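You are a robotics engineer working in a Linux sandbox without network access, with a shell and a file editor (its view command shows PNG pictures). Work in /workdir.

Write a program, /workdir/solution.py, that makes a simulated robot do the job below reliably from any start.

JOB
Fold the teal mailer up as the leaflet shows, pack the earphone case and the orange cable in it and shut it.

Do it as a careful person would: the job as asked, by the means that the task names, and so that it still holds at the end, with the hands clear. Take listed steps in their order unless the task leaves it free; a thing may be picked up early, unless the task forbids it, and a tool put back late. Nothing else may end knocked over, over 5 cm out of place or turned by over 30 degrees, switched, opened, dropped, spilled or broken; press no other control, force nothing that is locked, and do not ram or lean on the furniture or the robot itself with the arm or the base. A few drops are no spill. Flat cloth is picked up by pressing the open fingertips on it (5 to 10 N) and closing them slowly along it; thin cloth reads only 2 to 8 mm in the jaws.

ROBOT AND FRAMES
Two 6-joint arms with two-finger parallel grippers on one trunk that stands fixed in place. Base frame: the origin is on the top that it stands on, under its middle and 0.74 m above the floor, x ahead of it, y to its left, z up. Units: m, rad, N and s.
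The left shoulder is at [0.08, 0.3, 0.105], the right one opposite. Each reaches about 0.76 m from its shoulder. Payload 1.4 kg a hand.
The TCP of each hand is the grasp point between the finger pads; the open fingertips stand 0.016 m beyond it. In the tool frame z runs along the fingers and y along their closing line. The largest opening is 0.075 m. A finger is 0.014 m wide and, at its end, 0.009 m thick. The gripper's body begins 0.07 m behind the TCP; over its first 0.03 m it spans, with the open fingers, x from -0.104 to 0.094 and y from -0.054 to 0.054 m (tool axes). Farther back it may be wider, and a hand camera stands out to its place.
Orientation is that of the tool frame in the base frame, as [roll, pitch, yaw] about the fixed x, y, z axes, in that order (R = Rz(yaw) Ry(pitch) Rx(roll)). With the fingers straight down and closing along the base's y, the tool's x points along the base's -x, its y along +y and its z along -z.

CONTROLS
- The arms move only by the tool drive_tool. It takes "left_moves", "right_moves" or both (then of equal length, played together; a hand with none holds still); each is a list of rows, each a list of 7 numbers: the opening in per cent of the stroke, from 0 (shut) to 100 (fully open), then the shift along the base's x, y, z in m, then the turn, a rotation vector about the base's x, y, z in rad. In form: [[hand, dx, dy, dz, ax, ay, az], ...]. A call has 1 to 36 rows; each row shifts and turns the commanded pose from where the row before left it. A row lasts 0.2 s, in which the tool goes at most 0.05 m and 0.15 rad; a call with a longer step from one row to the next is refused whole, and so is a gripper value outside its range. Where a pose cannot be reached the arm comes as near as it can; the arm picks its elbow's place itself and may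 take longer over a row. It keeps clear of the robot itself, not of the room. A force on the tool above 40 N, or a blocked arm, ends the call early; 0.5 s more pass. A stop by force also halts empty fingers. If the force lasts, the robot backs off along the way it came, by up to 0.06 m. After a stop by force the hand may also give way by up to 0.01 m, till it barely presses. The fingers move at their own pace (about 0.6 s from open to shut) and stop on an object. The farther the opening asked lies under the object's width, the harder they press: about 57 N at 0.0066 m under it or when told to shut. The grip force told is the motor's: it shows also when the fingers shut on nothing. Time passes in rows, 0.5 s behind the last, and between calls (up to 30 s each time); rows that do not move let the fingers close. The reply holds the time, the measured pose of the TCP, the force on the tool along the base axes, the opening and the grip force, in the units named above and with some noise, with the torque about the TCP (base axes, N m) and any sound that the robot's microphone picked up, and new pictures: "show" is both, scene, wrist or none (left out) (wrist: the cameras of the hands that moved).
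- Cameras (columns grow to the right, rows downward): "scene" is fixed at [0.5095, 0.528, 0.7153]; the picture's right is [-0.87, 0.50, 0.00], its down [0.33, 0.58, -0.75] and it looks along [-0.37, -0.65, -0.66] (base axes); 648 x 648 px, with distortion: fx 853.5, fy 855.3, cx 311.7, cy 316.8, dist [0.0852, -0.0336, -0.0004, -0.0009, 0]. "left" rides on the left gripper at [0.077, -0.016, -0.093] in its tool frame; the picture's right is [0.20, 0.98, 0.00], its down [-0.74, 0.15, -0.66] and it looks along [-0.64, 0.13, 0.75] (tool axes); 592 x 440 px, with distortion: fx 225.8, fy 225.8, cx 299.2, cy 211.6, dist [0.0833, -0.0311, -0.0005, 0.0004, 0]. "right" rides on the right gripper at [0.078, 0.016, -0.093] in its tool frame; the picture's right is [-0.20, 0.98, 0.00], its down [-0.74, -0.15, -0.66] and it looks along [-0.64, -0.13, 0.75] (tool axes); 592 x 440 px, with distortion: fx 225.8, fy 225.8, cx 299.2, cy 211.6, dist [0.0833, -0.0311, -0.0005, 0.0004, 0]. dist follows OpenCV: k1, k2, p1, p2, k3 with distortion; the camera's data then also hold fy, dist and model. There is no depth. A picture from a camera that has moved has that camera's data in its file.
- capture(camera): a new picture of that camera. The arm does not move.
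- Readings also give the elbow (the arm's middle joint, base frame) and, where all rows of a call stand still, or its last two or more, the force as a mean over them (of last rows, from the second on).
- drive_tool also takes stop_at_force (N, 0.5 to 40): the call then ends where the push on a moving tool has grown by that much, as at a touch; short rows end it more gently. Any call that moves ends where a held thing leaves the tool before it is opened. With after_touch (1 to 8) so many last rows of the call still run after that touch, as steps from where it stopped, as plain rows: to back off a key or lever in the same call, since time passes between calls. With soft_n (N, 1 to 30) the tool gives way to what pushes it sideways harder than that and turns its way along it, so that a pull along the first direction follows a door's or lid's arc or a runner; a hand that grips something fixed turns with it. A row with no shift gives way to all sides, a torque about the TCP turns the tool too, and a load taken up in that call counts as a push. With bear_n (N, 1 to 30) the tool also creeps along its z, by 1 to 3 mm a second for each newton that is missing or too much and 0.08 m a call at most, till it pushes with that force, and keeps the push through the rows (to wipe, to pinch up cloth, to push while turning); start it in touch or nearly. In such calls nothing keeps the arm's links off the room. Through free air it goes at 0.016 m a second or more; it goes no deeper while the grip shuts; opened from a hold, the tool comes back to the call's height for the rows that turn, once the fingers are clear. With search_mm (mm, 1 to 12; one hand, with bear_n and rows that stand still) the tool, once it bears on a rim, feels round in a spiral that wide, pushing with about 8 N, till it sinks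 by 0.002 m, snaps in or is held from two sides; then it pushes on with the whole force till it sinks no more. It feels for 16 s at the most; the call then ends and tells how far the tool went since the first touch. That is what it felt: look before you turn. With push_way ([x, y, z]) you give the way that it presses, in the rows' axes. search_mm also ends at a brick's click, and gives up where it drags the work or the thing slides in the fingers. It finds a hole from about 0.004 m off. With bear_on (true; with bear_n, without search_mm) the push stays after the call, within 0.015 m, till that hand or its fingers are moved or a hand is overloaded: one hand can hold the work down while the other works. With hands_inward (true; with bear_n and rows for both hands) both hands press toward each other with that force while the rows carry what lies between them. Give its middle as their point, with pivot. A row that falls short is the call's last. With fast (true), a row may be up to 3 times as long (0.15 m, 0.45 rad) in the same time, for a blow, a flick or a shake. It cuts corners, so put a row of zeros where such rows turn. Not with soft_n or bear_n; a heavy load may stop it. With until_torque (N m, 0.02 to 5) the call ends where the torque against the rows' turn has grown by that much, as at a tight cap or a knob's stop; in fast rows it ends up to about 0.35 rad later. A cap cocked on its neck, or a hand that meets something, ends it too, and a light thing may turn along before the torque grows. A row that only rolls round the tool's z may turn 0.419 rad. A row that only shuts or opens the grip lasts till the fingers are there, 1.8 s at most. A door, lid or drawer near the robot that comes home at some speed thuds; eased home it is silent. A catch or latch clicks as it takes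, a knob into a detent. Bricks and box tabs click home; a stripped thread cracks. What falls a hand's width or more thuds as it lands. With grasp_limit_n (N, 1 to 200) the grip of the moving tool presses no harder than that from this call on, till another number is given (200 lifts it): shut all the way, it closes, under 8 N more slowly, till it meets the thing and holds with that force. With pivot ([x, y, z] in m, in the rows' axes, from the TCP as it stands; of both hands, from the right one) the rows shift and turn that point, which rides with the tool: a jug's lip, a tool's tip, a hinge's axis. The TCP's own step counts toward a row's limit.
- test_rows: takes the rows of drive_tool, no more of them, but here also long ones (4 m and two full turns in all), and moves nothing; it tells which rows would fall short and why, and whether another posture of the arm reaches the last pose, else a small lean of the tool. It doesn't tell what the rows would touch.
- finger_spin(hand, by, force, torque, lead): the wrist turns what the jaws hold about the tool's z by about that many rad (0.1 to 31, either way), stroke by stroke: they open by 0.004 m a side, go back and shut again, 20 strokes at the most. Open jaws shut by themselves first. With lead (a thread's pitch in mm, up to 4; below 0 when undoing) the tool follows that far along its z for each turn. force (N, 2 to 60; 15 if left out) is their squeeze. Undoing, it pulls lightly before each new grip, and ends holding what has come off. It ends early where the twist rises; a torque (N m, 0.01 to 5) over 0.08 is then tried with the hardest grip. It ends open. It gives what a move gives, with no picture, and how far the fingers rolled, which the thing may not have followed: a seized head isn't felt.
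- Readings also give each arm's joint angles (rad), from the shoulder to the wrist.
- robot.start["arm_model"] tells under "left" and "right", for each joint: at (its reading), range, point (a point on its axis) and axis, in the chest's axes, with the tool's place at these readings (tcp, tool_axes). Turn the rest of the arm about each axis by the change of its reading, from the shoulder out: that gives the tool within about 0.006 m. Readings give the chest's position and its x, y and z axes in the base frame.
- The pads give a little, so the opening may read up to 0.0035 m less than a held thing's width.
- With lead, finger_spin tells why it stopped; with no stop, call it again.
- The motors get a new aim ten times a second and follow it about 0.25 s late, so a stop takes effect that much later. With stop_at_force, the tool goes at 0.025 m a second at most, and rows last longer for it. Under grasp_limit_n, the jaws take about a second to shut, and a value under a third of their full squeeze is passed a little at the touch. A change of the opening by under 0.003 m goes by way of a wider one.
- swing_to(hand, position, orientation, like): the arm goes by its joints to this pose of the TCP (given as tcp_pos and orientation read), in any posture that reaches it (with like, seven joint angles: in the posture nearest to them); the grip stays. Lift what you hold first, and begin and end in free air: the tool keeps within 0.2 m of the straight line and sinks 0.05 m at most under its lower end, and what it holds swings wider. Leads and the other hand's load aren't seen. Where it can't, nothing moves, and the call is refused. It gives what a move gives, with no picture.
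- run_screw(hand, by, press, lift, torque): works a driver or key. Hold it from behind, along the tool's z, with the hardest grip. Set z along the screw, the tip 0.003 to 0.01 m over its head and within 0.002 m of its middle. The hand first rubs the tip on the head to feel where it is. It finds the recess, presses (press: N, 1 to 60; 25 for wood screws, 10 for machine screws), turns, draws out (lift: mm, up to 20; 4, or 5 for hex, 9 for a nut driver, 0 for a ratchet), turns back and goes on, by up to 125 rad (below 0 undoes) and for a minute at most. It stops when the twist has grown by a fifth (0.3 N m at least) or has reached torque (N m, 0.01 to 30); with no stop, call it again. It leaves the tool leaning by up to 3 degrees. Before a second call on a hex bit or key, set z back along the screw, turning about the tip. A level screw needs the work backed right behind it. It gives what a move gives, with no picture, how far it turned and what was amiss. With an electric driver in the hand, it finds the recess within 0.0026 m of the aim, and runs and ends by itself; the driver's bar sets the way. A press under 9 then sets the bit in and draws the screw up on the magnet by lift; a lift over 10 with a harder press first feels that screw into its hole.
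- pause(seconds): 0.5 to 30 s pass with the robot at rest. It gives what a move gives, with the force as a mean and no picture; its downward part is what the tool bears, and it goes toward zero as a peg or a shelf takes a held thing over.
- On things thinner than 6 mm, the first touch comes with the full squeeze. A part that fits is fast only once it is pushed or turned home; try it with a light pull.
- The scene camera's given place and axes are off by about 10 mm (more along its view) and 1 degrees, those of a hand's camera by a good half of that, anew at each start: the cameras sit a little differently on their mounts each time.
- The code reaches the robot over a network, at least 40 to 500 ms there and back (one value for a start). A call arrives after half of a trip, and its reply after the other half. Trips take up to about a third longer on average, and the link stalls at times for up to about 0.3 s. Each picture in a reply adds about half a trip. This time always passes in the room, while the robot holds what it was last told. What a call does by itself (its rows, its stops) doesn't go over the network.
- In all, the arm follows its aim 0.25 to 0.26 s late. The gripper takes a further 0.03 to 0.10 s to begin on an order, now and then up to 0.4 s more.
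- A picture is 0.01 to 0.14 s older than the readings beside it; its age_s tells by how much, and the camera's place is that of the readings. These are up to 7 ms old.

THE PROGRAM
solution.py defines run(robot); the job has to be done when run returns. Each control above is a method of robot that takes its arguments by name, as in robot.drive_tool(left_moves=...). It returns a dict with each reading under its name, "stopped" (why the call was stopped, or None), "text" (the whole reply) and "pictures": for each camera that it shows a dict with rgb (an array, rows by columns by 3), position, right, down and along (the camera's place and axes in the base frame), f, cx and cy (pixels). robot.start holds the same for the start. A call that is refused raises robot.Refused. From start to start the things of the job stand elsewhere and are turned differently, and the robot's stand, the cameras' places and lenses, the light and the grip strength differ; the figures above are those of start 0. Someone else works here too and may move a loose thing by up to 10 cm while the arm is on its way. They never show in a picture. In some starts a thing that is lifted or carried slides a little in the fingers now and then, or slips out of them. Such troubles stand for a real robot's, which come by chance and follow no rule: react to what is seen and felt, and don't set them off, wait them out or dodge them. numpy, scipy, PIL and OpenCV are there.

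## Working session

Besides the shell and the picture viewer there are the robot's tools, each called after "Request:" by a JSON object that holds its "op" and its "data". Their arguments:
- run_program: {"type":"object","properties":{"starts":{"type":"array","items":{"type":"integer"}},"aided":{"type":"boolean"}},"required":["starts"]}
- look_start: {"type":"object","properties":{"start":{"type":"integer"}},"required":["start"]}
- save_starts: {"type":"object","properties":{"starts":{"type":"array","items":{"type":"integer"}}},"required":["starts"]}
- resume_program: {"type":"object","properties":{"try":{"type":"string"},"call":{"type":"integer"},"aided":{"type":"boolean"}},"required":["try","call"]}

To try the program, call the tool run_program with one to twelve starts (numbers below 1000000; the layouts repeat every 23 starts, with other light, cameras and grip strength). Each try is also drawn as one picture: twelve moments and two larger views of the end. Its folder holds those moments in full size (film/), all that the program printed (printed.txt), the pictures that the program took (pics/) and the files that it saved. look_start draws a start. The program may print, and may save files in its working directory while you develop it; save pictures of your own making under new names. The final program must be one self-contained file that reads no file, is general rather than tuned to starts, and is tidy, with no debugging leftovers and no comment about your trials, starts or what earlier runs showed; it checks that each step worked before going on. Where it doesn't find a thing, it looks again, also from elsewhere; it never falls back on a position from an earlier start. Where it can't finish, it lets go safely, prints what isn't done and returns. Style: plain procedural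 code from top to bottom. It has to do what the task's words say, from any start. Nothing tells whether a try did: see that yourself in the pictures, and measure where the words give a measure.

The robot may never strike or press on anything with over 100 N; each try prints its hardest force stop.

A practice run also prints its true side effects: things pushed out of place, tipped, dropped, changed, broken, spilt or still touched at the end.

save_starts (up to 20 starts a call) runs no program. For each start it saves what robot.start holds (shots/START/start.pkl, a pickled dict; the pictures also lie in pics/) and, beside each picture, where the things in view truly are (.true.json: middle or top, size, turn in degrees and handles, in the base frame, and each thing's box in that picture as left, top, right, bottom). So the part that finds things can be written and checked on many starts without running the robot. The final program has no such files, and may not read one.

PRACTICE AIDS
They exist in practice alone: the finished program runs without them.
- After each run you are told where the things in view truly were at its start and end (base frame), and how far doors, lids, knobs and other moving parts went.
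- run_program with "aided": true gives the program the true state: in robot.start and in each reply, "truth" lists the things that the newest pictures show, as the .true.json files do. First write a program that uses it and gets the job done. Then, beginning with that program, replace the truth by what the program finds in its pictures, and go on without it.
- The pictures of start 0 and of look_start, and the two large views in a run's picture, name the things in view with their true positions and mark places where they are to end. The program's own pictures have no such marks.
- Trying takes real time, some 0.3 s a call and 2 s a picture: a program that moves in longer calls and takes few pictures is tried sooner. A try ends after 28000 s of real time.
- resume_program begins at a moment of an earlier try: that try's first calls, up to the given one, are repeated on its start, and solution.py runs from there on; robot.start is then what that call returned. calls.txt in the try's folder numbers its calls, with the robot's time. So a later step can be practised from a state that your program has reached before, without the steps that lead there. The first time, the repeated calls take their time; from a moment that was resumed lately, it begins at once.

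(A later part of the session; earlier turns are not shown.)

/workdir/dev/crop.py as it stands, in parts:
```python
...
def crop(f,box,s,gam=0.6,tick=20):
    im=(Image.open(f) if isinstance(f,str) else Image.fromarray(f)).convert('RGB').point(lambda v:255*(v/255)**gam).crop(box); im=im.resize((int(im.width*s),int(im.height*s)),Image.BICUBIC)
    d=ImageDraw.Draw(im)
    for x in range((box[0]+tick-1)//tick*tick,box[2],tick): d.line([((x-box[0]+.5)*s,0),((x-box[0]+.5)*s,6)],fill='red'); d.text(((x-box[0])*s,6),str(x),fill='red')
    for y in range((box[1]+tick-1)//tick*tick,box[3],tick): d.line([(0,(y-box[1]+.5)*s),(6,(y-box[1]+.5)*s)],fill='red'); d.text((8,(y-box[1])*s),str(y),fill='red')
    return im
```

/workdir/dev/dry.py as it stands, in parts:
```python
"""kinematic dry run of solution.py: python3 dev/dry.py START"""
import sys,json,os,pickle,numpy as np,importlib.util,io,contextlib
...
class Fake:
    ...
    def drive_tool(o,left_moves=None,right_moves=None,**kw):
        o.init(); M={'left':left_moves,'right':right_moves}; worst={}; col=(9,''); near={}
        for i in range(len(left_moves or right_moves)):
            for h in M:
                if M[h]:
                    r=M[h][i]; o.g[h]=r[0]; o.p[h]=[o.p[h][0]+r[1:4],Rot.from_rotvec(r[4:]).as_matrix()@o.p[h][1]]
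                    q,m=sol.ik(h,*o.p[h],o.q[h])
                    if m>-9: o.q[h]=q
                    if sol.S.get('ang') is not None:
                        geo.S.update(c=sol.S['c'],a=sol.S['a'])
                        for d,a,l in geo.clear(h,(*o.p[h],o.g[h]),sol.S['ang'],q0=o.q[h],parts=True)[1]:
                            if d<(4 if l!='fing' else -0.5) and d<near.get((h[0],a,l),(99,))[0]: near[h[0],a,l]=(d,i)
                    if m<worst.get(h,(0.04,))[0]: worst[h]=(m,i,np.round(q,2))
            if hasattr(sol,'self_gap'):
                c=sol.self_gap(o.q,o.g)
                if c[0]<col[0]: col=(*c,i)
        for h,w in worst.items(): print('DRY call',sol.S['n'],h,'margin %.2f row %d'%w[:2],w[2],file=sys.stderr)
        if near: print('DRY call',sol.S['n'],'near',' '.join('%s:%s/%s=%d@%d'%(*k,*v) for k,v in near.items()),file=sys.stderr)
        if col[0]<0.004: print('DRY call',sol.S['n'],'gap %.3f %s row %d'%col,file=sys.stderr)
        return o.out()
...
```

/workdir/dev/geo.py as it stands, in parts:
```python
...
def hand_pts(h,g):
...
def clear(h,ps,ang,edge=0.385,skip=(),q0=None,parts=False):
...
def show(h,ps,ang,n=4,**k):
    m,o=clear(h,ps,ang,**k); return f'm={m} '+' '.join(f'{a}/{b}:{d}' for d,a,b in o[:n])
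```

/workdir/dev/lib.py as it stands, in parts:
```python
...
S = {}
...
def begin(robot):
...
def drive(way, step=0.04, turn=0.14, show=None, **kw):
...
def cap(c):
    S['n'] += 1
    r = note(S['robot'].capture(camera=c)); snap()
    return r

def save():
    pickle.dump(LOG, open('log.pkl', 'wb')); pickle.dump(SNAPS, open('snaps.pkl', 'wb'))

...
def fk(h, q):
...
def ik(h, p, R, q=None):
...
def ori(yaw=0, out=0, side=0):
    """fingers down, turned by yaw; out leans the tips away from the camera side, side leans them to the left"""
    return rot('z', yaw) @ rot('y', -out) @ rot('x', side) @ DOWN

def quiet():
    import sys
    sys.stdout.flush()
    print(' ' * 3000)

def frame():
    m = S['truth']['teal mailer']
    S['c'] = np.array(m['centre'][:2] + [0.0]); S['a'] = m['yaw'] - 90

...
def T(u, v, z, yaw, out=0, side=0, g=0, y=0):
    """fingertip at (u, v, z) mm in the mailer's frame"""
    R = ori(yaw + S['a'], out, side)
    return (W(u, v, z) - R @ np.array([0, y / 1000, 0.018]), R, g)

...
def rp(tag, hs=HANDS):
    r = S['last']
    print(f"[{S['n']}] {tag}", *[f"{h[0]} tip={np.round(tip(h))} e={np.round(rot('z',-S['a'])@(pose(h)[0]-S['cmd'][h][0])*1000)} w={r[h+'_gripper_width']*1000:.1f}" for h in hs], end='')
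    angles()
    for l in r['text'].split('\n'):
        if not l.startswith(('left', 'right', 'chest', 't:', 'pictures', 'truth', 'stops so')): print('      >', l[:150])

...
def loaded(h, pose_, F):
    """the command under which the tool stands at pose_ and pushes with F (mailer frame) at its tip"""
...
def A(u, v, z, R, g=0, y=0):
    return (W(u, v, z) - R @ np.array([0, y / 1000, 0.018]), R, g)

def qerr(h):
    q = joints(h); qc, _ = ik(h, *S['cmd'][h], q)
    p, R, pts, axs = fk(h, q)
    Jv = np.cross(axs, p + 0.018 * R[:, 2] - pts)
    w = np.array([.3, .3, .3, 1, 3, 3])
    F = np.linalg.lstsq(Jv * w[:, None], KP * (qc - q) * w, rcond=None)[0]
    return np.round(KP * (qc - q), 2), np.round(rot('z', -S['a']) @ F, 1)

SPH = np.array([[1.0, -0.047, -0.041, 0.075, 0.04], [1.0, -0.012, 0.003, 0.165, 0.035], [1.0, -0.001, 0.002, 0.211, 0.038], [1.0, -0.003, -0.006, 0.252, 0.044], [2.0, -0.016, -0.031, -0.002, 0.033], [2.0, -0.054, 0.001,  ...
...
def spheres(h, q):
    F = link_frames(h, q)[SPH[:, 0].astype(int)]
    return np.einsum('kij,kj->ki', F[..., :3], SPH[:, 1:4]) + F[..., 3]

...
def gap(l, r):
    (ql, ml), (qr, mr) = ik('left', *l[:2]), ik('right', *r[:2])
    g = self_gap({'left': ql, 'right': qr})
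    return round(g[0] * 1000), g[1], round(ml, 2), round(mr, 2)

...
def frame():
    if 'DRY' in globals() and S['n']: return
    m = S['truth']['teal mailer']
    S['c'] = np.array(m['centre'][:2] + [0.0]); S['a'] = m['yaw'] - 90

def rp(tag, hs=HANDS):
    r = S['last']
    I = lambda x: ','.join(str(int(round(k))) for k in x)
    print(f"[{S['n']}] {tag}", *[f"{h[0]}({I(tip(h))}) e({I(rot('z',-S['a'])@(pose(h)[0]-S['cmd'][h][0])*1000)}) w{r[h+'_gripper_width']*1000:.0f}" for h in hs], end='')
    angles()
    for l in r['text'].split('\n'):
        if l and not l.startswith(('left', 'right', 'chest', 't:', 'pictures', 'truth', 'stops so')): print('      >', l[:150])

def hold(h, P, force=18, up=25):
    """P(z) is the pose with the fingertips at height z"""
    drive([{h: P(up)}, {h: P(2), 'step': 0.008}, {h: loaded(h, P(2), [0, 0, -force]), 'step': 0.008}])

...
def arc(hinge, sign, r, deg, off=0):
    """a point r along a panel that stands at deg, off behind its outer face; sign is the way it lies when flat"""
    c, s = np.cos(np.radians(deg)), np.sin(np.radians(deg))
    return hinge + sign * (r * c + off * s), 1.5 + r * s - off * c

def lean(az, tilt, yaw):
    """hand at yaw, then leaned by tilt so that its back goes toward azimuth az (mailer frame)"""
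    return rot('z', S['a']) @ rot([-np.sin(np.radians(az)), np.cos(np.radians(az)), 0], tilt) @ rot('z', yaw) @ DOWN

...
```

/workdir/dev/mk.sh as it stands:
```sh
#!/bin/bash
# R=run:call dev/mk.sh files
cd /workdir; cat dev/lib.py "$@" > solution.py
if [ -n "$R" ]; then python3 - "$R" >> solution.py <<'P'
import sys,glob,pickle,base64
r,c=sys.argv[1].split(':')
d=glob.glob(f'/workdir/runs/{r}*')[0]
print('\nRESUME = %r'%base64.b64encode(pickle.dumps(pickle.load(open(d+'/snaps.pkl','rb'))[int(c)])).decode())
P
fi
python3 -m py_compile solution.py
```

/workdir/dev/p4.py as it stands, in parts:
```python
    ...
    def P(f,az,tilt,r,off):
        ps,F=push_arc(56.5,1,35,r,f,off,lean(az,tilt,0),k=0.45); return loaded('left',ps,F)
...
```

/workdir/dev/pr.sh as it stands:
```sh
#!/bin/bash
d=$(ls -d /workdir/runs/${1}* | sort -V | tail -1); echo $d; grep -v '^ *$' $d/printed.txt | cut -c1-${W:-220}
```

```bash
cd /workdir; python3 - <<'P'
s=open('dev/dry.py').read()
s=s.replace("                    if sol.S.get('ang') is not None:","""                    for nm,d in geo.body_gap(h,o.q[h],o.g[h]).items():
                        if d<8 and d<near.get((h[0],nm,''),(99,))[0]: near[h[0],nm,'']=(d,i)
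                    if sol.S.get('ang') is not None:""")
open('dev/dry.py','w').write(s)
open('dev/geo.py','a').write('''
def body_gap(h,q,g):
    p,R,_,_=fk(h,q); P,L=hand_pts(h,g); Wd=P@R.T+p*1000; sp=spheres(h,q)[:9]*1000; rad=SPH[:9,4]*1000
    mast=min((np.hypot(*sp[:,:2].T)-rad).min(),np.hypot(*Wd[:,:2].T).min())-60
    b=np.array([60,300 if h=='left' else -300])
    own=np.hypot(np.hypot(*(Wd[:,:2]-b).T),np.maximum(Wd[:,2]-130,0)).min()-62
    return {'mast':round(mast),'own':round(own)}
''')
P
cat > /tmp/t.py <<'P'
import sys; sys.path.insert(0,'/workdir/dev')
from geo import *
print(body_gap('right',np.array([-0.124,-0.028,2.548,0.866,0.389,-0.115]),100),body_gap('right',np.array([1.534,0.22,2.534,-0.443,2.515,-0.845]),0))
S['c']=np.array([0.346,0.03,0])
res=[]
for az in (-115,-125,-135,-145):
  for tilt in (50,58,66,74):
    for yaw in range(60,181,15):
      first=None
      for b in range(50,100,3):
        u,z=arc(-56.5,-1,56,b,9)
        ps=A(u,55,z,lean(az,tilt,yaw))
        m,o=clear('right',ps,{'B':b,'L':3})
        if m<0.15: break
        if min(d for d,a,l in o if a!='table' and l!='fing')>=0 and min(d for d,a,_ in o if a=='table')>5: first=b;break
      if first: res.append((first,az,tilt,yaw,m,body_gap('right',ik('right',*ps[:2])[0],0)))
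res.sort(key=lambda r:r[0])
for r in res[:16]: print(r)
P
python3 /tmp/t.py
```

```text
{'mast': 184, 'own': -6} {'mast': -26, 'own': 132}
(50, -115, 50, 60, 0.78, {'mast': 68, 'own': 201})
(50, -135, 58, 165, 0.35, {'mast': -14, 'own': 230})
(50, -135, 66, 135, 0.55, {'mast': -16, 'own': 209})
(50, -135, 66, 150, 0.52, {'mast': -15, 'own': 215})
(50, -135, 74, 120, 0.49, {'mast': -12, 'own': 203})
(50, -145, 50, 165, 0.42, {'mast': -30, 'own': 244})
(50, -145, 50, 180, 0.15, {'mast': -28, 'own': 241})
(50, -145, 58, 150, 0.62, {'mast': -38, 'own': 222})
(50, -145, 66, 105, 0.7, {'mast': -35, 'own': 197})
(50, -145, 66, 135, 0.67, {'mast': -41, 'own': 204})
(50, -145, 74, 120, 0.61, {'mast': -40, 'own': 198})
(53, -125, 74, 135, 0.39, {'mast': 15, 'own': 214})
(53, -135, 58, 150, 0.6, {'mast': -16, 'own': 222})
(53, -135, 74, 135, 0.48, {'mast': -12, 'own': 209})
(53, -145, 50, 150, 0.67, {'mast': -28, 'own': 233})
(53, -145, 58, 120, 0.79, {'mast': -31, 'own': 202})
```

```bash
cd /workdir; python3 - <<'P'
s=open('dev/geo.py').read()
s=s.replace("np.hypot(*Wd[:,:2].T).min())-60","np.hypot(*Wd[:,:2].T).min())-36").replace(".min()-62",".min()-57")
open('dev/geo.py','w').write(s)
P
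cat > /tmp/t.py <<'P'
import sys; sys.path.insert(0,'/workdir/dev')
from geo import *
S['c']=np.array([0.338,0.03,0])
for hv,az,yaw in ((48,88,0),(48,80,-10),(40,80,-10)):
  H=A(10,hv,3,lean(az,55,yaw))
  for b in (100,120,132,142): print(hv,az,b,show('left',H,{'B':b},4))
for b,r,roll,az,tilt,v,off in ((10,40,12,-109,68,-68,10),(30,42,28,-109,68,-68,8),(55,48,50,-107,66,-68,4),(80,53,62,-105,62,-68,2),(105,55,70,-103,60,-68,2),(125,55,75,-100,58,-68,2),(142,55,75,-100,56,-68,2)):
    u,z=arc(-56.5,-1,r,b,off)
    ps=A(u,v,z,lean(az,tilt,az+90-roll),100,-37)
    print('  ',b,round(u),round(z),show('right',ps,{'B':b},5),gap(H,ps)[:2],body_gap('right',ik('right',*ps[:2])[0],100)['own'])
P
python3 /tmp/t.py
```

```text
48 88 100 m=0.6 base/fing:-1 table/fing:2 Ol/body:3 Cl/body:6
48 88 120 m=0.6 base/fing:-1 table/fing:2 Ol/body:3 Cl/body:6
48 88 132 m=0.6 Wl/body:-1 base/fing:-1 table/fing:2 Ol/body:3
48 88 142 m=0.6 Wl/fing:-1 base/fing:-1 L/fing:1 table/fing:2
48 80 100 m=0.58 Wl/cam:-1 base/fing:0 table/fing:3 EFl/body:4
48 80 120 m=0.58 base/fing:0 table/fing:3 EFl/body:4 Ol/body:6
48 80 132 m=0.58 Wl/body:0 base/fing:0 table/fing:3 EFl/body:4
48 80 142 m=0.58 Wl/fing:-1 base/fing:0 L/body:3 table/fing:3
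40 80 100 m=0.58 Wl/cam:-1 base/fing:0 table/fing:3 EFl/body:4
40 80 120 m=0.58 base/fing:0 table/fing:3 EFl/body:4 Ol/body:6
40 80 132 m=0.58 Wl/body:-1 base/fing:0 table/fing:3 EFl/body:4
40 80 142 m=0.58 Wl/fing:-1 base/fing:0 L/fing:2 table/fing:3
   10 -98 -1 m=0.13 table/fing:-12 EBr/fing:-1 B/fing:1 Wr/fing:7 Ir/body:8 (178, 'L14-R14') 138
   30 -97 16 m=0.13 EBr/fing:-1 table/fing:0 B/fing:2 Wr/fing:2 L/fing:6 (182, 'L14-R14') 146
   55 -87 39 m=0.07 EBr/fing:1 B/fing:2 Wr/fing:2 L/fing:3 Ir/body:9 (182, 'L14-R14') 158
   80 -68 53 m=-0.01 EBr/fing:-1 B/fing:2 L/fing:5 Wr/fing:5 Ir/body:20 (177, 'L14-R14') 170
   105 -44 55 m=-0.05 EBr/fing:-1 Wr/body:3 B/fing:4 L/fing:9 Ir/body:20 (169, 'L14-R14') 188
   125 -27 48 m=-0.02 EBr/fing:1 B/fing:5 Wr/body:7 L/fing:10 Ir/body:13 (162, 'L14-R14') 204
   142 -14 37 m=0.01 EBr/fing:1 Wr/fing:1 B/fing:6 Ir/body:6 table/body:9 (158, 'L14-R14') 215
```

```bash
cd /workdir; cat >> dev/lib.py <<'P'

def M(s, u, v, z, az, tilt, yaw, g=0, y=0):
    """a pose given for the left side, mirrored where s is -1"""
    return A(u, s * v, z, lean(s * az, tilt, s * yaw), g, s * y)

def wall_force(sign, deg, r, k=0.5, bias=0.0):
    f = k * np.radians(0.46 * deg + 5) / (r / 1000) * min(1, deg / 20)
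    c, s = np.cos(np.radians(deg)), np.sin(np.radians(deg))
    return f * (np.array([-sign * s, 0, c]) - bias * np.array([sign * c, 0, s]))
P
cat > dev/p5.py <<'P'

def place():
    drive([{'right':(np.array([0.35,-0.35,0.12]),ori(-10),0),'left':(np.array([0.35,0.3,0.12]),ori(0),0)}])
    both=lambda u,v,z:{'left':T(u,v,z,0),'right':T(u,-v,z,0)}
    way=[both(82,168,25),dict(both(82,168,-3),step=0.008),dict(both(82,132,-3),step=0.01)]
    drive(way); rp('squeeze')
    c0,a0=S['c'],S['a']; way=[]
    for f in (.33,.66,1):
        S['c']=c0+(np.array([0.343,0.032,0])-c0)*f; S['a']=a0*(1-f)
        way.append(both(82,132,-3))
    drive(way,step=0.01); rp('pull')
    drive([both(82,170,-3),both(82,170,40)],step=0.02); rp('off'); frame()

def U(u,v,z,az,tilt,roll):
    return M(-1,u,v,z,az,tilt,az-90+roll,100,37)

def back_wall():
    P=lambda z:T(104,60,z,-30,15)
    drive([{'left':P(25),'right':U(-60,170,70,95,30,0)},{'right':U(-92,165,35,105,66,10)},{'right':U(-95,160,9,107,68,10)}]); rp('ready')
    drive([{'left':P(-19)}],step=0.006); rp('press',['left'])
    drive([{'right':U(-98,85,9,107,68,10)}],step=0.015); rp('under',['right'])
    H=lambda z:M(1,8,60,z,88,54,0)
    drive([{'left':P(25),'step':0.008},{'left':H(45)}]); rp('release'); hold('left',H,25); rp('hold')
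    for b,r,roll,az,tilt,v,off,bias in ((20,42,20,107,68,70,8,0),(40,45,38,104,68,68,7,0),(60,50,52,98,66,68,5,.1),(80,53,62,93,62,68,3,.3),(100,55,70,92,60,68,2,.5),(115,55,75,92,58,68,2,.5),(130,55,75,92,56,68,2,.5)):
        u,z=arc(-56.5,-1,r,b,off)
        drive([{'right':loaded('right',U(u,v,z,az,tilt,roll),wall_force(-1,b,r,0.5,bias))}],step=0.012); rp('lift %d'%b); print('       F',qerr('right')[1])

def back_off():
    H=lambda z:M(1,8,60,z,88,54,0)
    way=[]
    for b,r,roll,az,tilt,v,off in ((115,55,75,92,58,68,3),(90,55,68,92,60,68,5),(65,52,60,95,64,68,8),(55,52,60,95,64,68,10),(55,52,60,95,64,165,10)):
        u,z=arc(-56.5,-1,r,b,off); way.append({'right':U(u,v,z,az,tilt,roll)})
    drive(way+[{'right':U(-20,200,90,92,35,20)}],step=0.02); rp('back',['right'])
    drive([{'left':H(4),'step':0.015},{'left':H(40)}]); rp('off')

def front_wall():
    frame()
    H=lambda z:M(1,-14,-15,z,100,30,-85)
    def P(f,az,tilt,r,off,k=0.45):
        u,z=arc(56.5,1,r,f,off); return loaded('right',M(-1,u,35,z,az,tilt,0),wall_force(1,f,r,k))
    drive([{'right':M(-1,100,130,70,100,30,0),'left':H(50)},{'right':M(-1,138,50,20,88,62,0),'left':H(25)}]); hold('left',H,22); rp('hold')
    drive([{'right':M(-1,136,35,-28,88,62,0)},{'right':M(-1,110,35,-28,74,64,0)}],step=0.02); rp('under',['right'])
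    drive([{'right':P(*a)} for a in ((0,74,64,54,22),(30,75,64,52,13),(60,75,62,50,9),(90,72,58,50,9))],step=0.012); rp('fold 90')
    drive([{'right':P(*a)} for a in ((115,72,54,48,9),(135,75,50,48,8),(155,77,48,48,7))],step=0.012); rp('fold',['right'])
    drive([{'right':P(f,80,47,r,off,0)} for f,r,off in ((135,48,10),(110,48,12),(80,48,14),(72,90,14))],step=0.015); rp('back')
    drive([{'left':H(4),'step':0.015},{'left':H(70),'right':M(-1,40,200,100,110,20,0)},{'left':M(1,10,120,100,100,20,-70)}]); rp('off')
P
cat > dev/m.py <<'P'

def run(robot):
    begin(robot); frame()
    place(); back_wall(); back_off(); front_wall(); cap('scene')
    save(); quiet()
P
dev/mk.sh dev/p5.py dev/m.py; python3 dev/dry.py 16
```

```text
dry ok
```

Request:
{"op": "run_program", "data": {"starts": [16], "aided": true}}

```text
start 16: the program ran to its end; ended at 65 s after 26 calls; force stops 0; side effects: none; picture: runs/028_start16/film.png
truly, at the start (base frame, m): teal mailer middle [0.182, -0.076, 0.002], turned 77.0 degrees; earphone case middle [0.148, 0.215, 0.01], turned 98.0 degrees; teal mailer inside top [0.179, -0.075, 0.003], turned 77.0 degrees; orange cable middle [0.228, -0.438, 0.009], turned 178.0 degrees; yellow cloth middle [0.181, -0.615, 0.006]; teal mailer right inner wall middle [0.226, 0.113, 0.002], turned to 0.0 degrees (shut 90.0, open 0.0); blue towel middle [-0.093, -0.617, 0.01]; teal mailer right wall top middle [0.218, 0.08, 0.002], turned to 0.0 degrees (shut 90.0, open 0.0); teal mailer left inner wall middle [0.139, -0.265, 0.002], turned to 0.0 degrees (shut 90.0, open 0.0); teal mailer right front ear middle [0.292, 0.017, 0.002], turned to -0.0 degrees (shut 90.0, open 0.0); teal mailer right outer wall middle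 [0.21, 0.046, 0.002], turned to -0.0 degrees (shut 90.0, open 0.0); teal mailer left wall top middle [0.147, -0.232, 0.002], turned to 0.0 degrees (shut 90.0, open 0.0); teal mailer left front ear middle [0.241, -0.207, 0.002], turned to -0.0 degrees (shut 90.0, open 0.0); teal mailer left outer wall middle [0.155, -0.198, 0.002], turned to -0.0 degrees (shut 90.0, open 0.0); teal mailer right back ear middle [0.123, 0.056, 0.002], turned to 0.0 degrees (shut 90.0, open 0.0); teal mailer left back ear middle [0.072, -0.169, 0.002], turned to 0.0 degrees (shut 90.0, open 0.0)
truly, at the end (base frame, m): teal mailer middle [0.362, 0.078, 0.003], turned 83.0 degrees; earphone case middle [0.148, 0.214, 0.01], turned 97.0 degrees; teal mailer inside top [0.358, 0.078, 0.004], turned 83.0 degrees; orange cable middle [0.228, -0.438, 0.009], turned 178.0 degrees; teal mailer right front ear middle [0.443, 0.183, 0.026], turned to -5.3 degrees (shut 90.0, open 0.0); teal mailer right outer wall middle [0.377, 0.202, 0.002], turned to -0.0 degrees (shut 90.0, open 0.0); teal mailer left inner wall middle [0.337, -0.115, 0.004], turned to -0.0 degrees (shut 90.0, open 0.0); teal mailer right wall top middle [0.382, 0.236, 0.001], turned to -0.0 degrees (shut 90.0, open 0.0); teal mailer left wall top middle [0.342, -0.081, 0.004], turned to 0.0 degrees (shut 90.0, open 0.0); teal mailer left front ear middle [0.414, -0.045, 0.028], turned to -5.3 degrees (shut 90.0, open 0.0); teal mailer right inner wall middle [0.386, 0.27, 0.001], turned to -0.0 degrees (shut 90.0, open 0.0); teal mailer left outer wall middle [0.346, -0.046, 0.004], turned to 0.0 degrees (shut 90.0, open 0.0); teal mailer right back ear middle [0.29, 0.203, 0.008], turned to 0.0 degrees (shut 90.0, open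 0.0); teal mailer front wall middle [0.427, 0.07, 0.029], turned to 76.5 degrees (shut 90.0, open 0.0); teal mailer left back ear middle [0.261, -0.026, 0.01], turned to 0.0 degrees (shut 90.0, open 0.0); teal mailer back wall middle [0.274, 0.089, 0.009], turned to 1.6 degrees (shut 90.0, open 0.0)
truly, parts that move: teal mailer right inner wall turns from 90 (shut) to 0 (open) degrees: 0 at the start, 0 to 0 on the way, -0 at the end; teal mailer right wall top turns from 90 (shut) to 0 (open) degrees: 0 at the start, 0 to 0 on the way, -0 at the end; teal mailer left inner wall turns from 90 (shut) to 0 (open) degrees: 0 at the start, 0 to 0 on the way, -0 at the end; teal mailer right front ear turns from 90 (shut) to 0 (open) degrees: -0 at the start, -17.7 to -0 on the way, -5.3 at the end; teal mailer right outer wall turns from 90 (shut) to 0 (open) degrees: -0 at the start, -0 to 0.1 on the way, -0 at the end; teal mailer left wall top turns from 90 (shut) to 0 (open) degrees: 0 at the start, 0 to 0 on the way, 0 at the end; teal mailer left front ear turns from 90 (shut) to 0 (open) degrees: -0 at the start, -17.7 to -0 on the way, -5.3 at the end; teal mailer left outer wall turns from 90 (shut) to 0 (open) degrees: -0 at the start, -0 to 0.1 on the way, 0 at the end
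```

```bash
cd /workdir; dev/pr.sh
```

```text
/workdir/runs/028_start16
[2] squeeze l(81,149,1) e(-1,16,4) w0 r(80,-157,0) e(-2,-24,3) w0   [179, -79, 2] 76.0 0 
[3] pull l(77,146,-3) e(-5,13,0) w0 r(80,-155,-2) e(-2,-21,1) w0   [338, 27, 2] 91.0 0 
[4] off l(82,171,35) e(0,1,-5) w0 r(81,-172,37) e(-1,-1,-3) w0   [339, 29, 2] 90.0 0 
[5] ready l(104,59,26) e(0,-1,1) w0 r(-82,-149,44) e(3,0,1) w75   [339, 29, 2] 90.0 0 
[6] press l(107,60,-13) e(3,0,6) w0   [342, 29, 10] 90.0 12 F=-2
[7] under r(-87,-78,41) e(1,-4,-1) w75   [364, 79, 4] 83.0 10 B=-2 F=-5
[8] release l(7,59,43) e(-1,-1,-2) w0 r(-89,-77,42) e(-1,-3,-1) w75   [361, 81, 4] 83.0 6 F=-2
[9] hold l(9,60,3) e(18,-50,85) w0 r(-89,-76,42) e(-1,-3,-1) w75   [362, 79, 2] 83.0 0 B=6 L=3
[10] lift 20 l(9,60,3) e(18,-51,85) w0 r(-75,-59,56) e(-1,-1,1) w75   [362, 79, 2] 83.0 0 B=6 L=3
       F [ 0.2  2.5 -0.3]
[11] lift 40 l(9,60,3) e(18,-51,85) w0 r(-55,-61,73) e(-1,0,2) w75   [362, 79, 2] 83.0 0 B=6 L=3
       F [0.1 0.9 0.1]
[12] lift 60 l(9,60,3) e(18,-51,85) w0 r(-31,-63,78) e(-2,0,1) w75   [362, 79, 2] 83.0 0 B=6 L=3
       F [0.2 0.3 0.4]
[13] lift 80 l(9,60,3) e(18,-51,85) w0 r(-5,-66,70) e(-2,1,1) w75   [362, 79, 2] 83.0 0 B=6 L=3
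       F [-0.  -0.9 -0.1]
[14] lift 100 l(9,60,3) e(18,-51,85) w0 r(14,-73,51) e(-3,4,6) w75   [362, 79, 2] 83.0 0 B=6 L=3
       F [-0.4 -1.5 -0.6]
[15] lift 115 l(10,60,3) e(18,-51,85) w0 r(24,-74,43) e(0,8,19) w75   [362, 79, 2] 83.0 0 B=6 L=3
       F [-0.5 -1.5 -3.3]
[16] lift 130 l(10,60,3) e(18,-51,85) w0 r(27,-74,37) e(4,13,34) w75   [362, 79, 2] 83.0 0 B=6 L=3
       F [-1.9 -1.3 -6.8]
[17] back r(-7,-172,110) e(-1,0,0) w75   [362, 79, 2] 83.0 0 B=6 L=3
[18] off l(6,59,40) e(-2,-1,-1) w0 r(-7,-172,110) e(0,0,0) w75   [361, 79, 3] 83.0 4 L=2
[20] hold l(-16,-9,-3) e(55,-38,47) w0 r(138,-50,21) e(0,0,1) w0   [361, 79, 2] 83.0 0 B=6 L=3
[21] under r(124,-35,-25) e(13,0,3) w0   [361, 79, 2] 83.0 0 B=6 F=-2 L=3
[22] fold 90 l(-17,-9,-3) e(55,-39,48) w0 r(49,-35,47) e(17,-3,-8) w0   [361, 79, 2] 83.0 0 B=6 F=109 L=3
[23] fold r(24,-38,26) e(45,25,51) w0   [361, 79, 2] 83.0 0 B=6 EFl=-18 EFr=-18 F=143 L=3
[24] back l(-17,-9,-3) e(55,-39,48) w0 r(96,-35,83) e(-2,0,0) w0   [361, 79, 2] 83.0 0 B=6 EFl=-5 EFr=-5 F=77 L=3
[25] off l(9,118,99) e(-1,-2,-1) w0 r(42,-197,99) e(2,3,-1) w0   [362, 78, 3] 83.0 4 B=2 EFl=-5 EFr=-5 F=76
```

```bash
cd /workdir; python3 - <<'P'
s=open('dev/p5.py').read()
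a=s.index('def back_wall():'); b=s.index('def back_off')
s=s[:a]+'''def back_wall():
    P=lambda z:T(104,60,z,-30,15)
    drive([{'left':P(25),'right':U(-90,165,70,90,30,0)},{'right':U(-160,155,35,90,62,10)},{'right':U(-168,155,12,90,66,10)}]); rp('ready')
    drive([{'left':P(-19)}],step=0.006); rp('press',['left'])
    drive([{'right':U(-170,105,12,90,66,10)}],step=0.015); rp('under',['right'])
    H=lambda z:M(1,8,60,z,88,54,0)
    drive([{'left':P(25),'step':0.008},{'left':H(45)}]); rp('release'); hold('left',H,25); rp('hold')
    def Q(b,r,v,az,tilt,roll,off,k=0.5,bias=0):
        u,z=arc(-56.5,-1,r,b,off); return {'right':loaded('right',U(u,v,z,az,tilt,roll),wall_force(-1,b,r,k,bias))}
    drive([Q(20,112,98,90,66,20,6),Q(40,112,95,90,66,38,3),Q(62,112,95,90,66,52,0)],step=0.015); rp('wing')
    drive([Q(40,112,95,90,66,38,5,0),Q(22,112,95,90,66,22,14,0),Q(22,112,160,90,66,22,14,0)],step=0.02); rp('out')
    drive([{'right':U(-100,165,25,105,62,15)},{'right':U(-100,150,11,107,64,15)}],step=0.02); rp('ear')
    drive([{'right':U(-100,110,13,107,66,17)},{'right':U(-99,72,15,107,68,20)}],step=0.012); rp('in'); print('       F',qerr('right')[1])
    for b,r,roll,az,tilt,v,off,bias in ((40,45,38,104,68,68,7,0),(60,50,52,98,66,68,5,.1),(80,53,62,93,62,68,3,.3),(100,55,70,92,60,68,2,.5),(115,55,75,92,58,68,2,.5),(130,55,75,92,56,68,2,.5)):
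        drive([Q(b,r,v,az,tilt,roll,off,0.5,bias)],step=0.012); rp('lift %d'%b); print('       F',qerr('right')[1])

'''+s[b:]
open('dev/p5.py','w').write(s)
P
cat > dev/m.py <<'P'

def run(robot):
    begin(robot); frame()
    back_wall(); back_off(); front_wall(); cap('scene')
    save(); quiet()
P
R=028:4 dev/mk.sh dev/p5.py dev/m.py; python3 dev/dry.py 16
```

```text
dry ok
```

Request:
{"op": "resume_program", "data": {"try": "028_start16", "call": 4, "aided": true}}

```text
start 16: the program ran to its end; ended at 73 s after 25 calls; force stops 1, the hardest at 40 N; side effects: none; picture: runs/029_start16/film.png
truly, at the start (base frame, m): teal mailer middle [0.182, -0.076, 0.002], turned 77.0 degrees; earphone case middle [0.148, 0.215, 0.01], turned 98.0 degrees; teal mailer inside top [0.179, -0.075, 0.003], turned 77.0 degrees; orange cable middle [0.228, -0.438, 0.009], turned 178.0 degrees; yellow cloth middle [0.181, -0.615, 0.006]; teal mailer right inner wall middle [0.226, 0.113, 0.002], turned to 0.0 degrees (shut 90.0, open 0.0); blue towel middle [-0.093, -0.617, 0.01]; teal mailer right wall top middle [0.218, 0.08, 0.002], turned to 0.0 degrees (shut 90.0, open 0.0); teal mailer left inner wall middle [0.139, -0.265, 0.002], turned to 0.0 degrees (shut 90.0, open 0.0); teal mailer right front ear middle [0.292, 0.017, 0.002], turned to -0.0 degrees (shut 90.0, open 0.0); teal mailer right outer wall middle [0.21, 0.046, 0.002], turned to -0.0 degrees (shut 90.0, open 0.0); teal mailer left wall top middle [0.147, -0.232, 0.002], turned to 0.0 degrees (shut 90.0, open 0.0); teal mailer left front ear middle [0.241, -0.207, 0.002], turned to -0.0 degrees (shut 90.0, open 0.0); teal mailer left outer wall middle [0.155, -0.198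, 0.002], turned to -0.0 degrees (shut 90.0, open 0.0); teal mailer right back ear middle [0.123, 0.056, 0.002], turned to 0.0 degrees (shut 90.0, open 0.0); teal mailer left back ear middle [0.072, -0.169, 0.002], turned to 0.0 degrees (shut 90.0, open 0.0)
truly, at the end (base frame, m): teal mailer middle [0.36, 0.058, 0.012], turned 85.0 degrees; earphone case middle [0.148, 0.215, 0.01], turned 98.0 degrees; teal mailer inside top [0.356, 0.058, 0.012], turned 85.0 degrees; orange cable middle [0.228, -0.438, 0.009], turned 178.0 degrees; teal mailer right front ear middle [0.429, 0.168, 0.051], turned to -4.6 degrees (shut 90.0, open 0.0); teal mailer right outer wall middle [0.37, 0.183, 0.012], turned to -0.0 degrees (shut 90.0, open 0.0); teal mailer left front ear middle [0.41, -0.061, 0.051], turned to -4.6 degrees (shut 90.0, open 0.0); teal mailer right wall top middle [0.373, 0.217, 0.012], turned to -0.0 degrees (shut 90.0, open 0.0); teal mailer left inner wall middle [0.344, -0.136, 0.012], turned to 0.0 degrees (shut 90.0, open 0.0); teal mailer left wall top middle [0.347, -0.101, 0.012], turned to -0.0 degrees (shut 90.0, open 0.0); teal mailer right inner wall middle [0.376, 0.251, 0.012], turned to -0.0 degrees (shut 90.0, open 0.0); teal mailer left outer wall middle [0.35, -0.067, 0.012], turned to 0.1 degrees (shut 90.0, open 0.0); teal mailer front wall middle [0.418, 0.053, 0.053], turned to 76.2 degrees (shut 90.0, open 0.0); teal mailer right back ear middle [0.284, 0.18, 0.006], turned to 1.1 degrees (shut 90.0, open 0.0); teal mailer left back ear middle [0.265, -0.05, 0.007], turned to 1.6 degrees (shut 90.0, open 0.0); teal mailer back wall middle [0.273, 0.065, 0.006], turned to 18.1 degrees (shut 90.0, open 0.0)
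truly, parts that move: teal mailer right inner wall turns from 90 (shut) to 0 (open) degrees: 0 at the start, 0 to 0 on the way, -0 at the end; teal mailer right wall top turns from 90 (shut) to 0 (open) degrees: 0 at the start, -0.1 to 0 on the way, -0 at the end; teal mailer left inner wall turns from 90 (shut) to 0 (open) degrees: 0 at the start, -0.2 to 0 on the way, 0 at the end; teal mailer right front ear turns from 90 (shut) to 0 (open) degrees: -0 at the start, -16.6 to 0.4 on the way, -4.6 at the end; teal mailer right outer wall turns from 90 (shut) to 0 (open) degrees: -0 at the start, -0 to 0.9 on the way, -0 at the end; teal mailer left wall top turns from 90 (shut) to 0 (open) degrees: 0 at the start, -0.3 to 0 on the way, -0 at the end; teal mailer left front ear turns from 90 (shut) to 0 (open) degrees: -0 at the start, -16.6 to -0 on the way, -4.6 at the end; teal mailer left outer wall turns from 90 (shut) to 0 (open) degrees: -0 at the start, -0 to 0.3 on the way, 0.1 at the end
```

```bash
cd /workdir; dev/pr.sh
```

```text
/workdir/runs/029_start16
[5] ready l(104,59,26) e(0,-1,1) w0 r(-160,-140,45) e(2,0,0) w75   [339, 30, 2] 90.0 0 
[6] press l(106,59,-13) e(2,-1,6) w0   [342, 30, 10] 90.0 13 F=-2
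[7] under r(-163,-90,48) e(1,0,3) w75   [342, 30, 10] 90.0 13 F=-2
[8] release l(7,59,43) e(-1,-1,-2) w0 r(-163,-90,48) e(1,0,3) w75   [341, 30, 7] 90.0 8 F=-2
[9] hold l(10,60,3) e(19,-51,85) w0 r(-163,-90,48) e(1,0,2) w75   [341, 29, 2] 90.0 0 B=7 F=-2 L=3 Wr=11
[10] wing l(10,60,3) e(19,-51,85) w0 r(-81,-87,119) e(-9,-1,-7) w75   [341, 29, 2] 89.0 0 B=52 F=-2 L=7 Wr=19
[11] out l(10,60,3) e(19,-51,85) w0 r(-154,-146,61) e(-2,0,0) w74   [341, 29, 2] 89.0 0 B=19 F=-2 Wr=7
[12] ear l(10,60,3) e(19,-51,85) w0 r(-86,-136,45) e(1,2,2) w74   [341, 29, 2] 89.0 0 B=19 F=-2 Wr=7
STOPPED stopped in row 7 (right hand): the force on the tool passed its limit at 40 N (the readings are from after the stop); the commanded pose is now the measured one
[13] in l(11,62,14) e(20,-48,95) w0 r(-88,-97,47) e(0,0,0) w74   [347, 38, 3] 89.0 2 B=13 Wr=7
      > stopped in row 7 (right hand): the force on the tool passed its limit at 40 N (the readings are from after the stop); the commanded pose is now the me
       F [ 0.1  0.7 -0.2]
[14] lift 40 l(21,67,12) e(29,-44,93) w0 r(-58,-58,74) e(-5,2,3) w74   [362, 60, 2] 85.0 0 B=19 EBr=2 Wr=7
       F [-0.1 -1.7 -0.7]
[15] lift 60 l(21,67,11) e(29,-44,93) w0 r(-29,-63,77) e(0,0,-1) w74   [362, 60, 2] 85.0 0 B=18 EBr=2 Wr=7
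       F [ 0.  -0.8  0.6]
[16] lift 80 l(21,66,11) e(29,-44,93) w0 r(-3,-65,69) e(0,2,0) w74   [362, 60, 2] 85.0 0 B=18 EBr=2 Wr=7
       F [-0.6 -2.4  0.3]
[17] lift 100 l(21,66,11) e(29,-44,93) w0 r(15,-72,54) e(-1,4,9) w74   [362, 60, 2] 85.0 0 B=18 EBr=2
       F [ 0.  -0.8 -1.7]
[18] lift 115 l(21,66,11) e(29,-44,93) w0 r(26,-73,46) e(2,9,21) w74   [362, 60, 2] 85.0 0 B=18 EBr=2
       F [-0.2 -1.3 -3.8]
[19] lift 130 l(21,66,11) e(29,-44,93) w0 r(28,-73,38) e(5,13,35) w74   [362, 60, 2] 85.0 0 B=18 EBr=2
       F [-2.  -2.1 -6.7]
[20] back r(-6,-171,110) e(1,1,0) w75   [362, 59, 2] 85.0 0 B=18 EBr=2
[21] off l(33,13,126) e(24,-44,80) w0 r(-6,-171,110) e(0,1,0) w75   [361, 58, 2] 85.0 0 B=18 EBr=2
REACH ['left hand out of reach, approached as far as the arm can: row 10 (row 10: joint 4 at its end (1 is at the shoulder); short by 0.003 m and 0.07 rad)']
STOPPED None
[23] hold l(-17,-8,-4) e(55,-44,50) w0 r(79,-142,76) e(0,0,0) w0   [361, 58, 2] 85.0 0 B=18 EBr=2
[24] under r(124,-34,-29) e(13,1,0) w0   [361, 58, 2] 85.0 0 B=18 EBr=2 Wr=7
[25] fold 90 l(-17,-8,-3) e(55,-44,51) w0 r(55,-34,48) e(21,-3,-6) w0   [361, 58, 2] 85.0 0 B=18 EBr=2 F=102
[26] fold r(26,-37,26) e(45,24,49) w0   [361, 58, 2] 85.0 0 B=18 EBr=2 EFl=-17 EFr=-17 F=143
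[27] back l(-17,-8,-3) e(55,-44,51) w0 r(99,-32,84) e(2,3,1) w0   [361, 58, 2] 85.0 0 B=18 EBr=2 EFl=-5 EFr=-5 F=76 Wr=7
[28] off l(11,119,99) e(1,-1,-1) w0 r(44,-194,98) e(4,6,-2) w0   [360, 58, 12] 85.0 10 B=18 EBr=2 EFl=-5 EFr=-5 F=76
```

```bash
cd /workdir; python3 - <<'P'
s=open('dev/p5.py').read()
a=s.index("    def Q(b,r"); b=s.index('def back_off')
s=s[:a]+'''
def Q(b,r,v,az,tilt,roll,off,k=0.5,bias=0):
    u,z=arc(-56.5,-1,r,b,off); return {'right':loaded('right',U(u,v,z,az,tilt,roll),wall_force(-1,b,r,k,bias))}

def back_wall2():
    drive([Q(20,112,98,90,66,20,6),Q(40,110,95,90,66,38,3),Q(62,108,92,90,66,55,0)],step=0.015); rp('wing')
    drive([Q(85,105,90,90,66,68,-3)],step=0.015); rp('wing')
    drive([Q(105,102,88,90,66,75,-6)],step=0.015); rp('wing')
    drive([Q(85,105,90,90,66,68,0,0),Q(62,108,92,92,66,55,8,0),Q(45,108,92,95,66,45,12,0),Q(45,108,165,95,66,45,12,0)],step=0.02); rp('out')
    drive([Q(46,54,165,108,68,44,14,0)],step=0.02); rp('ear')
    drive([Q(46,54,68,108,68,44,14,0)],step=0.012); rp('in'); print('       F',qerr('right')[1])
    for b,r,roll,az,tilt,v,off,bias in ((60,54,52,102,66,68,5,.1),(80,55,62,95,62,68,3,.3),(100,55,70,92,60,68,2,.5),(115,55,75,92,58,68,2,.5),(130,55,75,92,56,68,2,.5)):
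        drive([Q(b,r,v,az,tilt,roll,off,0.5,bias)],step=0.012); rp('lift %d'%b); print('       F',qerr('right')[1])

'''+s[b:]
open('dev/p5.py','w').write(s)
P
cat > dev/m.py <<'P'

def run(robot):
    begin(robot)
    back_wall2(); back_off(); front_wall(); cap('scene')
    save(); quiet()
P
R=029:9 dev/mk.sh dev/p5.py dev/m.py; python3 dev/dry.py 16
```

```text
dry ok
```

Request:
{"op": "resume_program", "data": {"try": "029_start16", "call": 9, "aided": true}}

```text
start 16: the program ran to its end; ended at 75 s after 21 calls; force stops 1, the hardest at 40 N; side effects: none; picture: runs/030_start16/film.png
truly, at the start (base frame, m): teal mailer middle [0.182, -0.076, 0.002], turned 77.0 degrees; earphone case middle [0.148, 0.215, 0.01], turned 98.0 degrees; teal mailer inside top [0.179, -0.075, 0.003], turned 77.0 degrees; orange cable middle [0.228, -0.438, 0.009], turned 178.0 degrees; yellow cloth middle [0.181, -0.615, 0.006]; teal mailer right inner wall middle [0.226, 0.113, 0.002], turned to 0.0 degrees (shut 90.0, open 0.0); blue towel middle [-0.093, -0.617, 0.01]; teal mailer right wall top middle [0.218, 0.08, 0.002], turned to 0.0 degrees (shut 90.0, open 0.0); teal mailer left inner wall middle [0.139, -0.265, 0.002], turned to 0.0 degrees (shut 90.0, open 0.0); teal mailer right front ear middle [0.292, 0.017, 0.002], turned to -0.0 degrees (shut 90.0, open 0.0); teal mailer right outer wall middle [0.21, 0.046, 0.002], turned to -0.0 degrees (shut 90.0, open 0.0); teal mailer left wall top middle [0.147, -0.232, 0.002], turned to 0.0 degrees (shut 90.0, open 0.0); teal mailer left front ear middle [0.241, -0.207, 0.002], turned to -0.0 degrees (shut 90.0, open 0.0); teal mailer left outer wall middle [0.155, -0.198, 0.002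], turned to -0.0 degrees (shut 90.0, open 0.0); teal mailer right back ear middle [0.123, 0.056, 0.002], turned to 0.0 degrees (shut 90.0, open 0.0); teal mailer left back ear middle [0.072, -0.169, 0.002], turned to 0.0 degrees (shut 90.0, open 0.0)
truly, at the end (base frame, m): teal mailer middle [0.348, 0.046, 0.002], turned 86.0 degrees; earphone case middle [0.148, 0.215, 0.01], turned 98.0 degrees; teal mailer inside top [0.344, 0.046, 0.003], turned 86.0 degrees; orange cable middle [0.228, -0.438, 0.009], turned 178.0 degrees; teal mailer right front ear middle [0.422, 0.155, 0.03], turned to -4.1 degrees (shut 90.0, open 0.0); teal mailer left inner wall middle [0.333, -0.148, 0.002], turned to 0.1 degrees (shut 90.0, open 0.0); teal mailer right outer wall middle [0.358, 0.171, 0.002], turned to 0.0 degrees (shut 90.0, open 0.0); teal mailer left front ear middle [0.405, -0.074, 0.03], turned to -4.1 degrees (shut 90.0, open 0.0); teal mailer left wall top middle [0.336, -0.113, 0.002], turned to -0.1 degrees (shut 90.0, open 0.0); teal mailer right wall top middle [0.36, 0.205, 0.002], turned to -0.0 degrees (shut 90.0, open 0.0); teal mailer right back ear middle [0.279, 0.167, 0.022], turned to 1.2 degrees (shut 90.0, open 0.0); teal mailer right inner wall middle [0.363, 0.239, 0.002], turned to -0.0 degrees (shut 90.0, open 0.0); teal mailer left outer wall middle [0.339, -0.079, 0.002], turned to 0.0 degrees (shut 90.0, open 0.0); teal mailer right lid wing middle [0.213, 0.162, 0.081], turned to -0.4 degrees (shut 90.0, open 0.0); teal mailer front wall middle [0.412, 0.041, 0.032], turned to 76.2 degrees (shut 90.0, open 0.0); teal mailer left back ear middle [0.262, -0.063, 0.023], turned to 2.0 degrees (shut 90.0, open 0.0)
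truly, parts that move: teal mailer right inner wall turns from 90 (shut) to 0 (open) degrees: 0 at the start, 0 to 0 on the way, -0 at the end; teal mailer right wall top turns from 90 (shut) to 0 (open) degrees: 0 at the start, 0 to 0 on the way, -0 at the end; teal mailer left inner wall turns from 90 (shut) to 0 (open) degrees: 0 at the start, 0 to 0.1 on the way, 0.1 at the end; teal mailer right front ear turns from 90 (shut) to 0 (open) degrees: -0 at the start, -16.4 to 0.4 on the way, -4.1 at the end; teal mailer right outer wall turns from 90 (shut) to 0 (open) degrees: -0 at the start, -0 to 0.9 on the way, 0 at the end; teal mailer left wall top turns from 90 (shut) to 0 (open) degrees: 0 at the start, -0.1 to 0 on the way, -0.1 at the end; teal mailer left front ear turns from 90 (shut) to 0 (open) degrees: -0 at the start, -16.4 to -0 on the way, -4.1 at the end; teal mailer left outer wall turns from 90 (shut) to 0 (open) degrees: -0 at the start, -0 to 0.2 on the way, 0 at the end
```

```bash
cd /workdir; dev/pr.sh
```

```text
/workdir/runs/030_start16
[10] wing l(9,60,3) e(18,-50,85) w0 r(-79,-83,115) e(-11,0,-7) w74   [341, 29, 2] 89.0 0 B=52 F=-2 L=8 Wr=17
[11] wing l(9,60,3) e(18,-50,85) w0 r(-27,-85,120) e(-11,1,0) w74   [341, 29, 2] 89.0 0 B=78 F=-2 L=6 Wr=20
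[12] wing l(9,60,3) e(18,-50,86) w0 r(18,-88,105) e(-8,1,3) w74   [341, 29, 2] 89.0 0 B=103 F=-2 L=5 Wr=22
[13] out l(9,60,3) e(18,-50,86) w0 r(-115,-156,94) e(0,0,0) w75   [341, 29, 2] 89.0 0 B=44 F=-2 Wr=8
[14] ear l(9,60,3) e(18,-50,86) w0 r(-75,-162,78) e(2,1,21) w74   [341, 29, 2] 89.0 0 B=44 F=-2 Wr=8
STOPPED stopped in row 9 (right hand): the force on the tool passed its limit at 40 N (the readings are from after the stop); the commanded pose is now the measured one
[15] in l(11,59,18) e(19,-51,99) w0 r(-63,-83,76) e(0,0,0) w74   [341, 37, 2] 87.0 0 B=41 Wr=8
      > stopped in row 9 (right hand): the force on the tool passed its limit at 40 N (the readings are from after the stop); the commanded pose is now the me
       F [ 0.1  0.3 -0.1]
[16] lift 60 l(16,64,12) e(25,-46,93) w0 r(-44,-68,76) e(-11,-2,-5) w74   [348, 46, 2] 86.0 0 B=47 EBr=6 Wr=8
       F [ 3.3  6.7 -1.8]
[17] lift 80 l(17,64,11) e(25,-46,93) w0 r(-11,-68,72) e(-7,1,1) w74   [349, 47, 2] 86.0 0 B=44 EBr=2 Wr=8
       F [ 1.6  1.1 -1.3]
[18] lift 100 l(16,64,11) e(25,-46,93) w0 r(9,-71,52) e(-7,5,7) w74   [349, 47, 2] 86.0 0 B=43 EBr=2 Wr=8
       F [ 0.3 -1.8 -1.5]
[19] lift 115 l(16,64,11) e(25,-47,93) w0 r(20,-72,44) e(-3,10,20) w74   [349, 47, 2] 86.0 0 B=43 EBr=2
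       F [-0.8 -3.2 -3.6]
[20] lift 130 l(16,64,11) e(25,-47,93) w0 r(23,-71,37) e(0,15,34) w74   [349, 47, 2] 86.0 0 B=43 EBr=2
       F [-2.3 -3.5 -6.5]
[21] back r(-10,-171,108) e(-3,1,-2) w74   [349, 47, 2] 86.0 0 B=43 EBr=2
[22] off l(29,12,128) e(20,-45,81) w0 r(-10,-171,108) e(-3,1,-2) w74   [348, 46, 2] 86.0 0 B=43 EBr=2 Wr=8
REACH ['left hand out of reach, approached as far as the arm can: row 12 (row 12: joint 4 at its end (1 is at the shoulder); short by 0.006 m and 0.14 rad)']
STOPPED None
[24] hold l(-17,-6,-2) e(54,-47,52) w0 r(96,-130,69) e(0,0,0) w0   [348, 46, 2] 86.0 0 B=43 EBr=2 Wr=8
[25] under r(123,-37,-29) e(12,-2,-1) w0   [348, 46, 2] 86.0 0 B=43 EBr=2 Wr=8
[26] fold 90 l(-18,-6,-2) e(54,-47,52) w0 r(56,-35,47) e(21,-3,-7) w0   [348, 46, 2] 86.0 0 B=43 EBr=2 F=100 Wr=8
[27] fold r(26,-37,25) e(44,23,45) w0   [348, 46, 2] 86.0 0 B=43 EBr=2 EFl=-16 EFr=-16 F=143 Wr=8
[28] back l(-18,-6,-2) e(54,-47,52) w0 r(99,-33,81) e(1,2,-1) w0   [348, 46, 2] 86.0 0 B=43 EBr=2 EFl=-4 EFr=-4 F=76 Wr=8
[29] off l(9,120,104) e(-1,0,4) w0 r(42,-195,95) e(2,5,-5) w0   [348, 46, 2] 86.0 0 EBr=2 EFl=-4 EFr=-4 F=76
```

```bash
cd /workdir; python3 - <<'P'
from PIL import Image
a=Image.open('runs/026_start16/pics/021_scene.png').crop((190,290,510,510)).resize((960,660),Image.LANCZOS)
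b=Image.open('runs/023_start16/pics/049_scene.png').crop((470,320,648,480)).resize((712,640),Image.LANCZOS)
W=Image.new('RGB',(1672,660)); W.paste(a,(0,0)); W.paste(b,(960,0))
import numpy as np
Image.fromarray((255*(np.array(W)/255)**0.6).astype('uint8')).save('/tmp/a.png')
P
```

```text
(no output)
```

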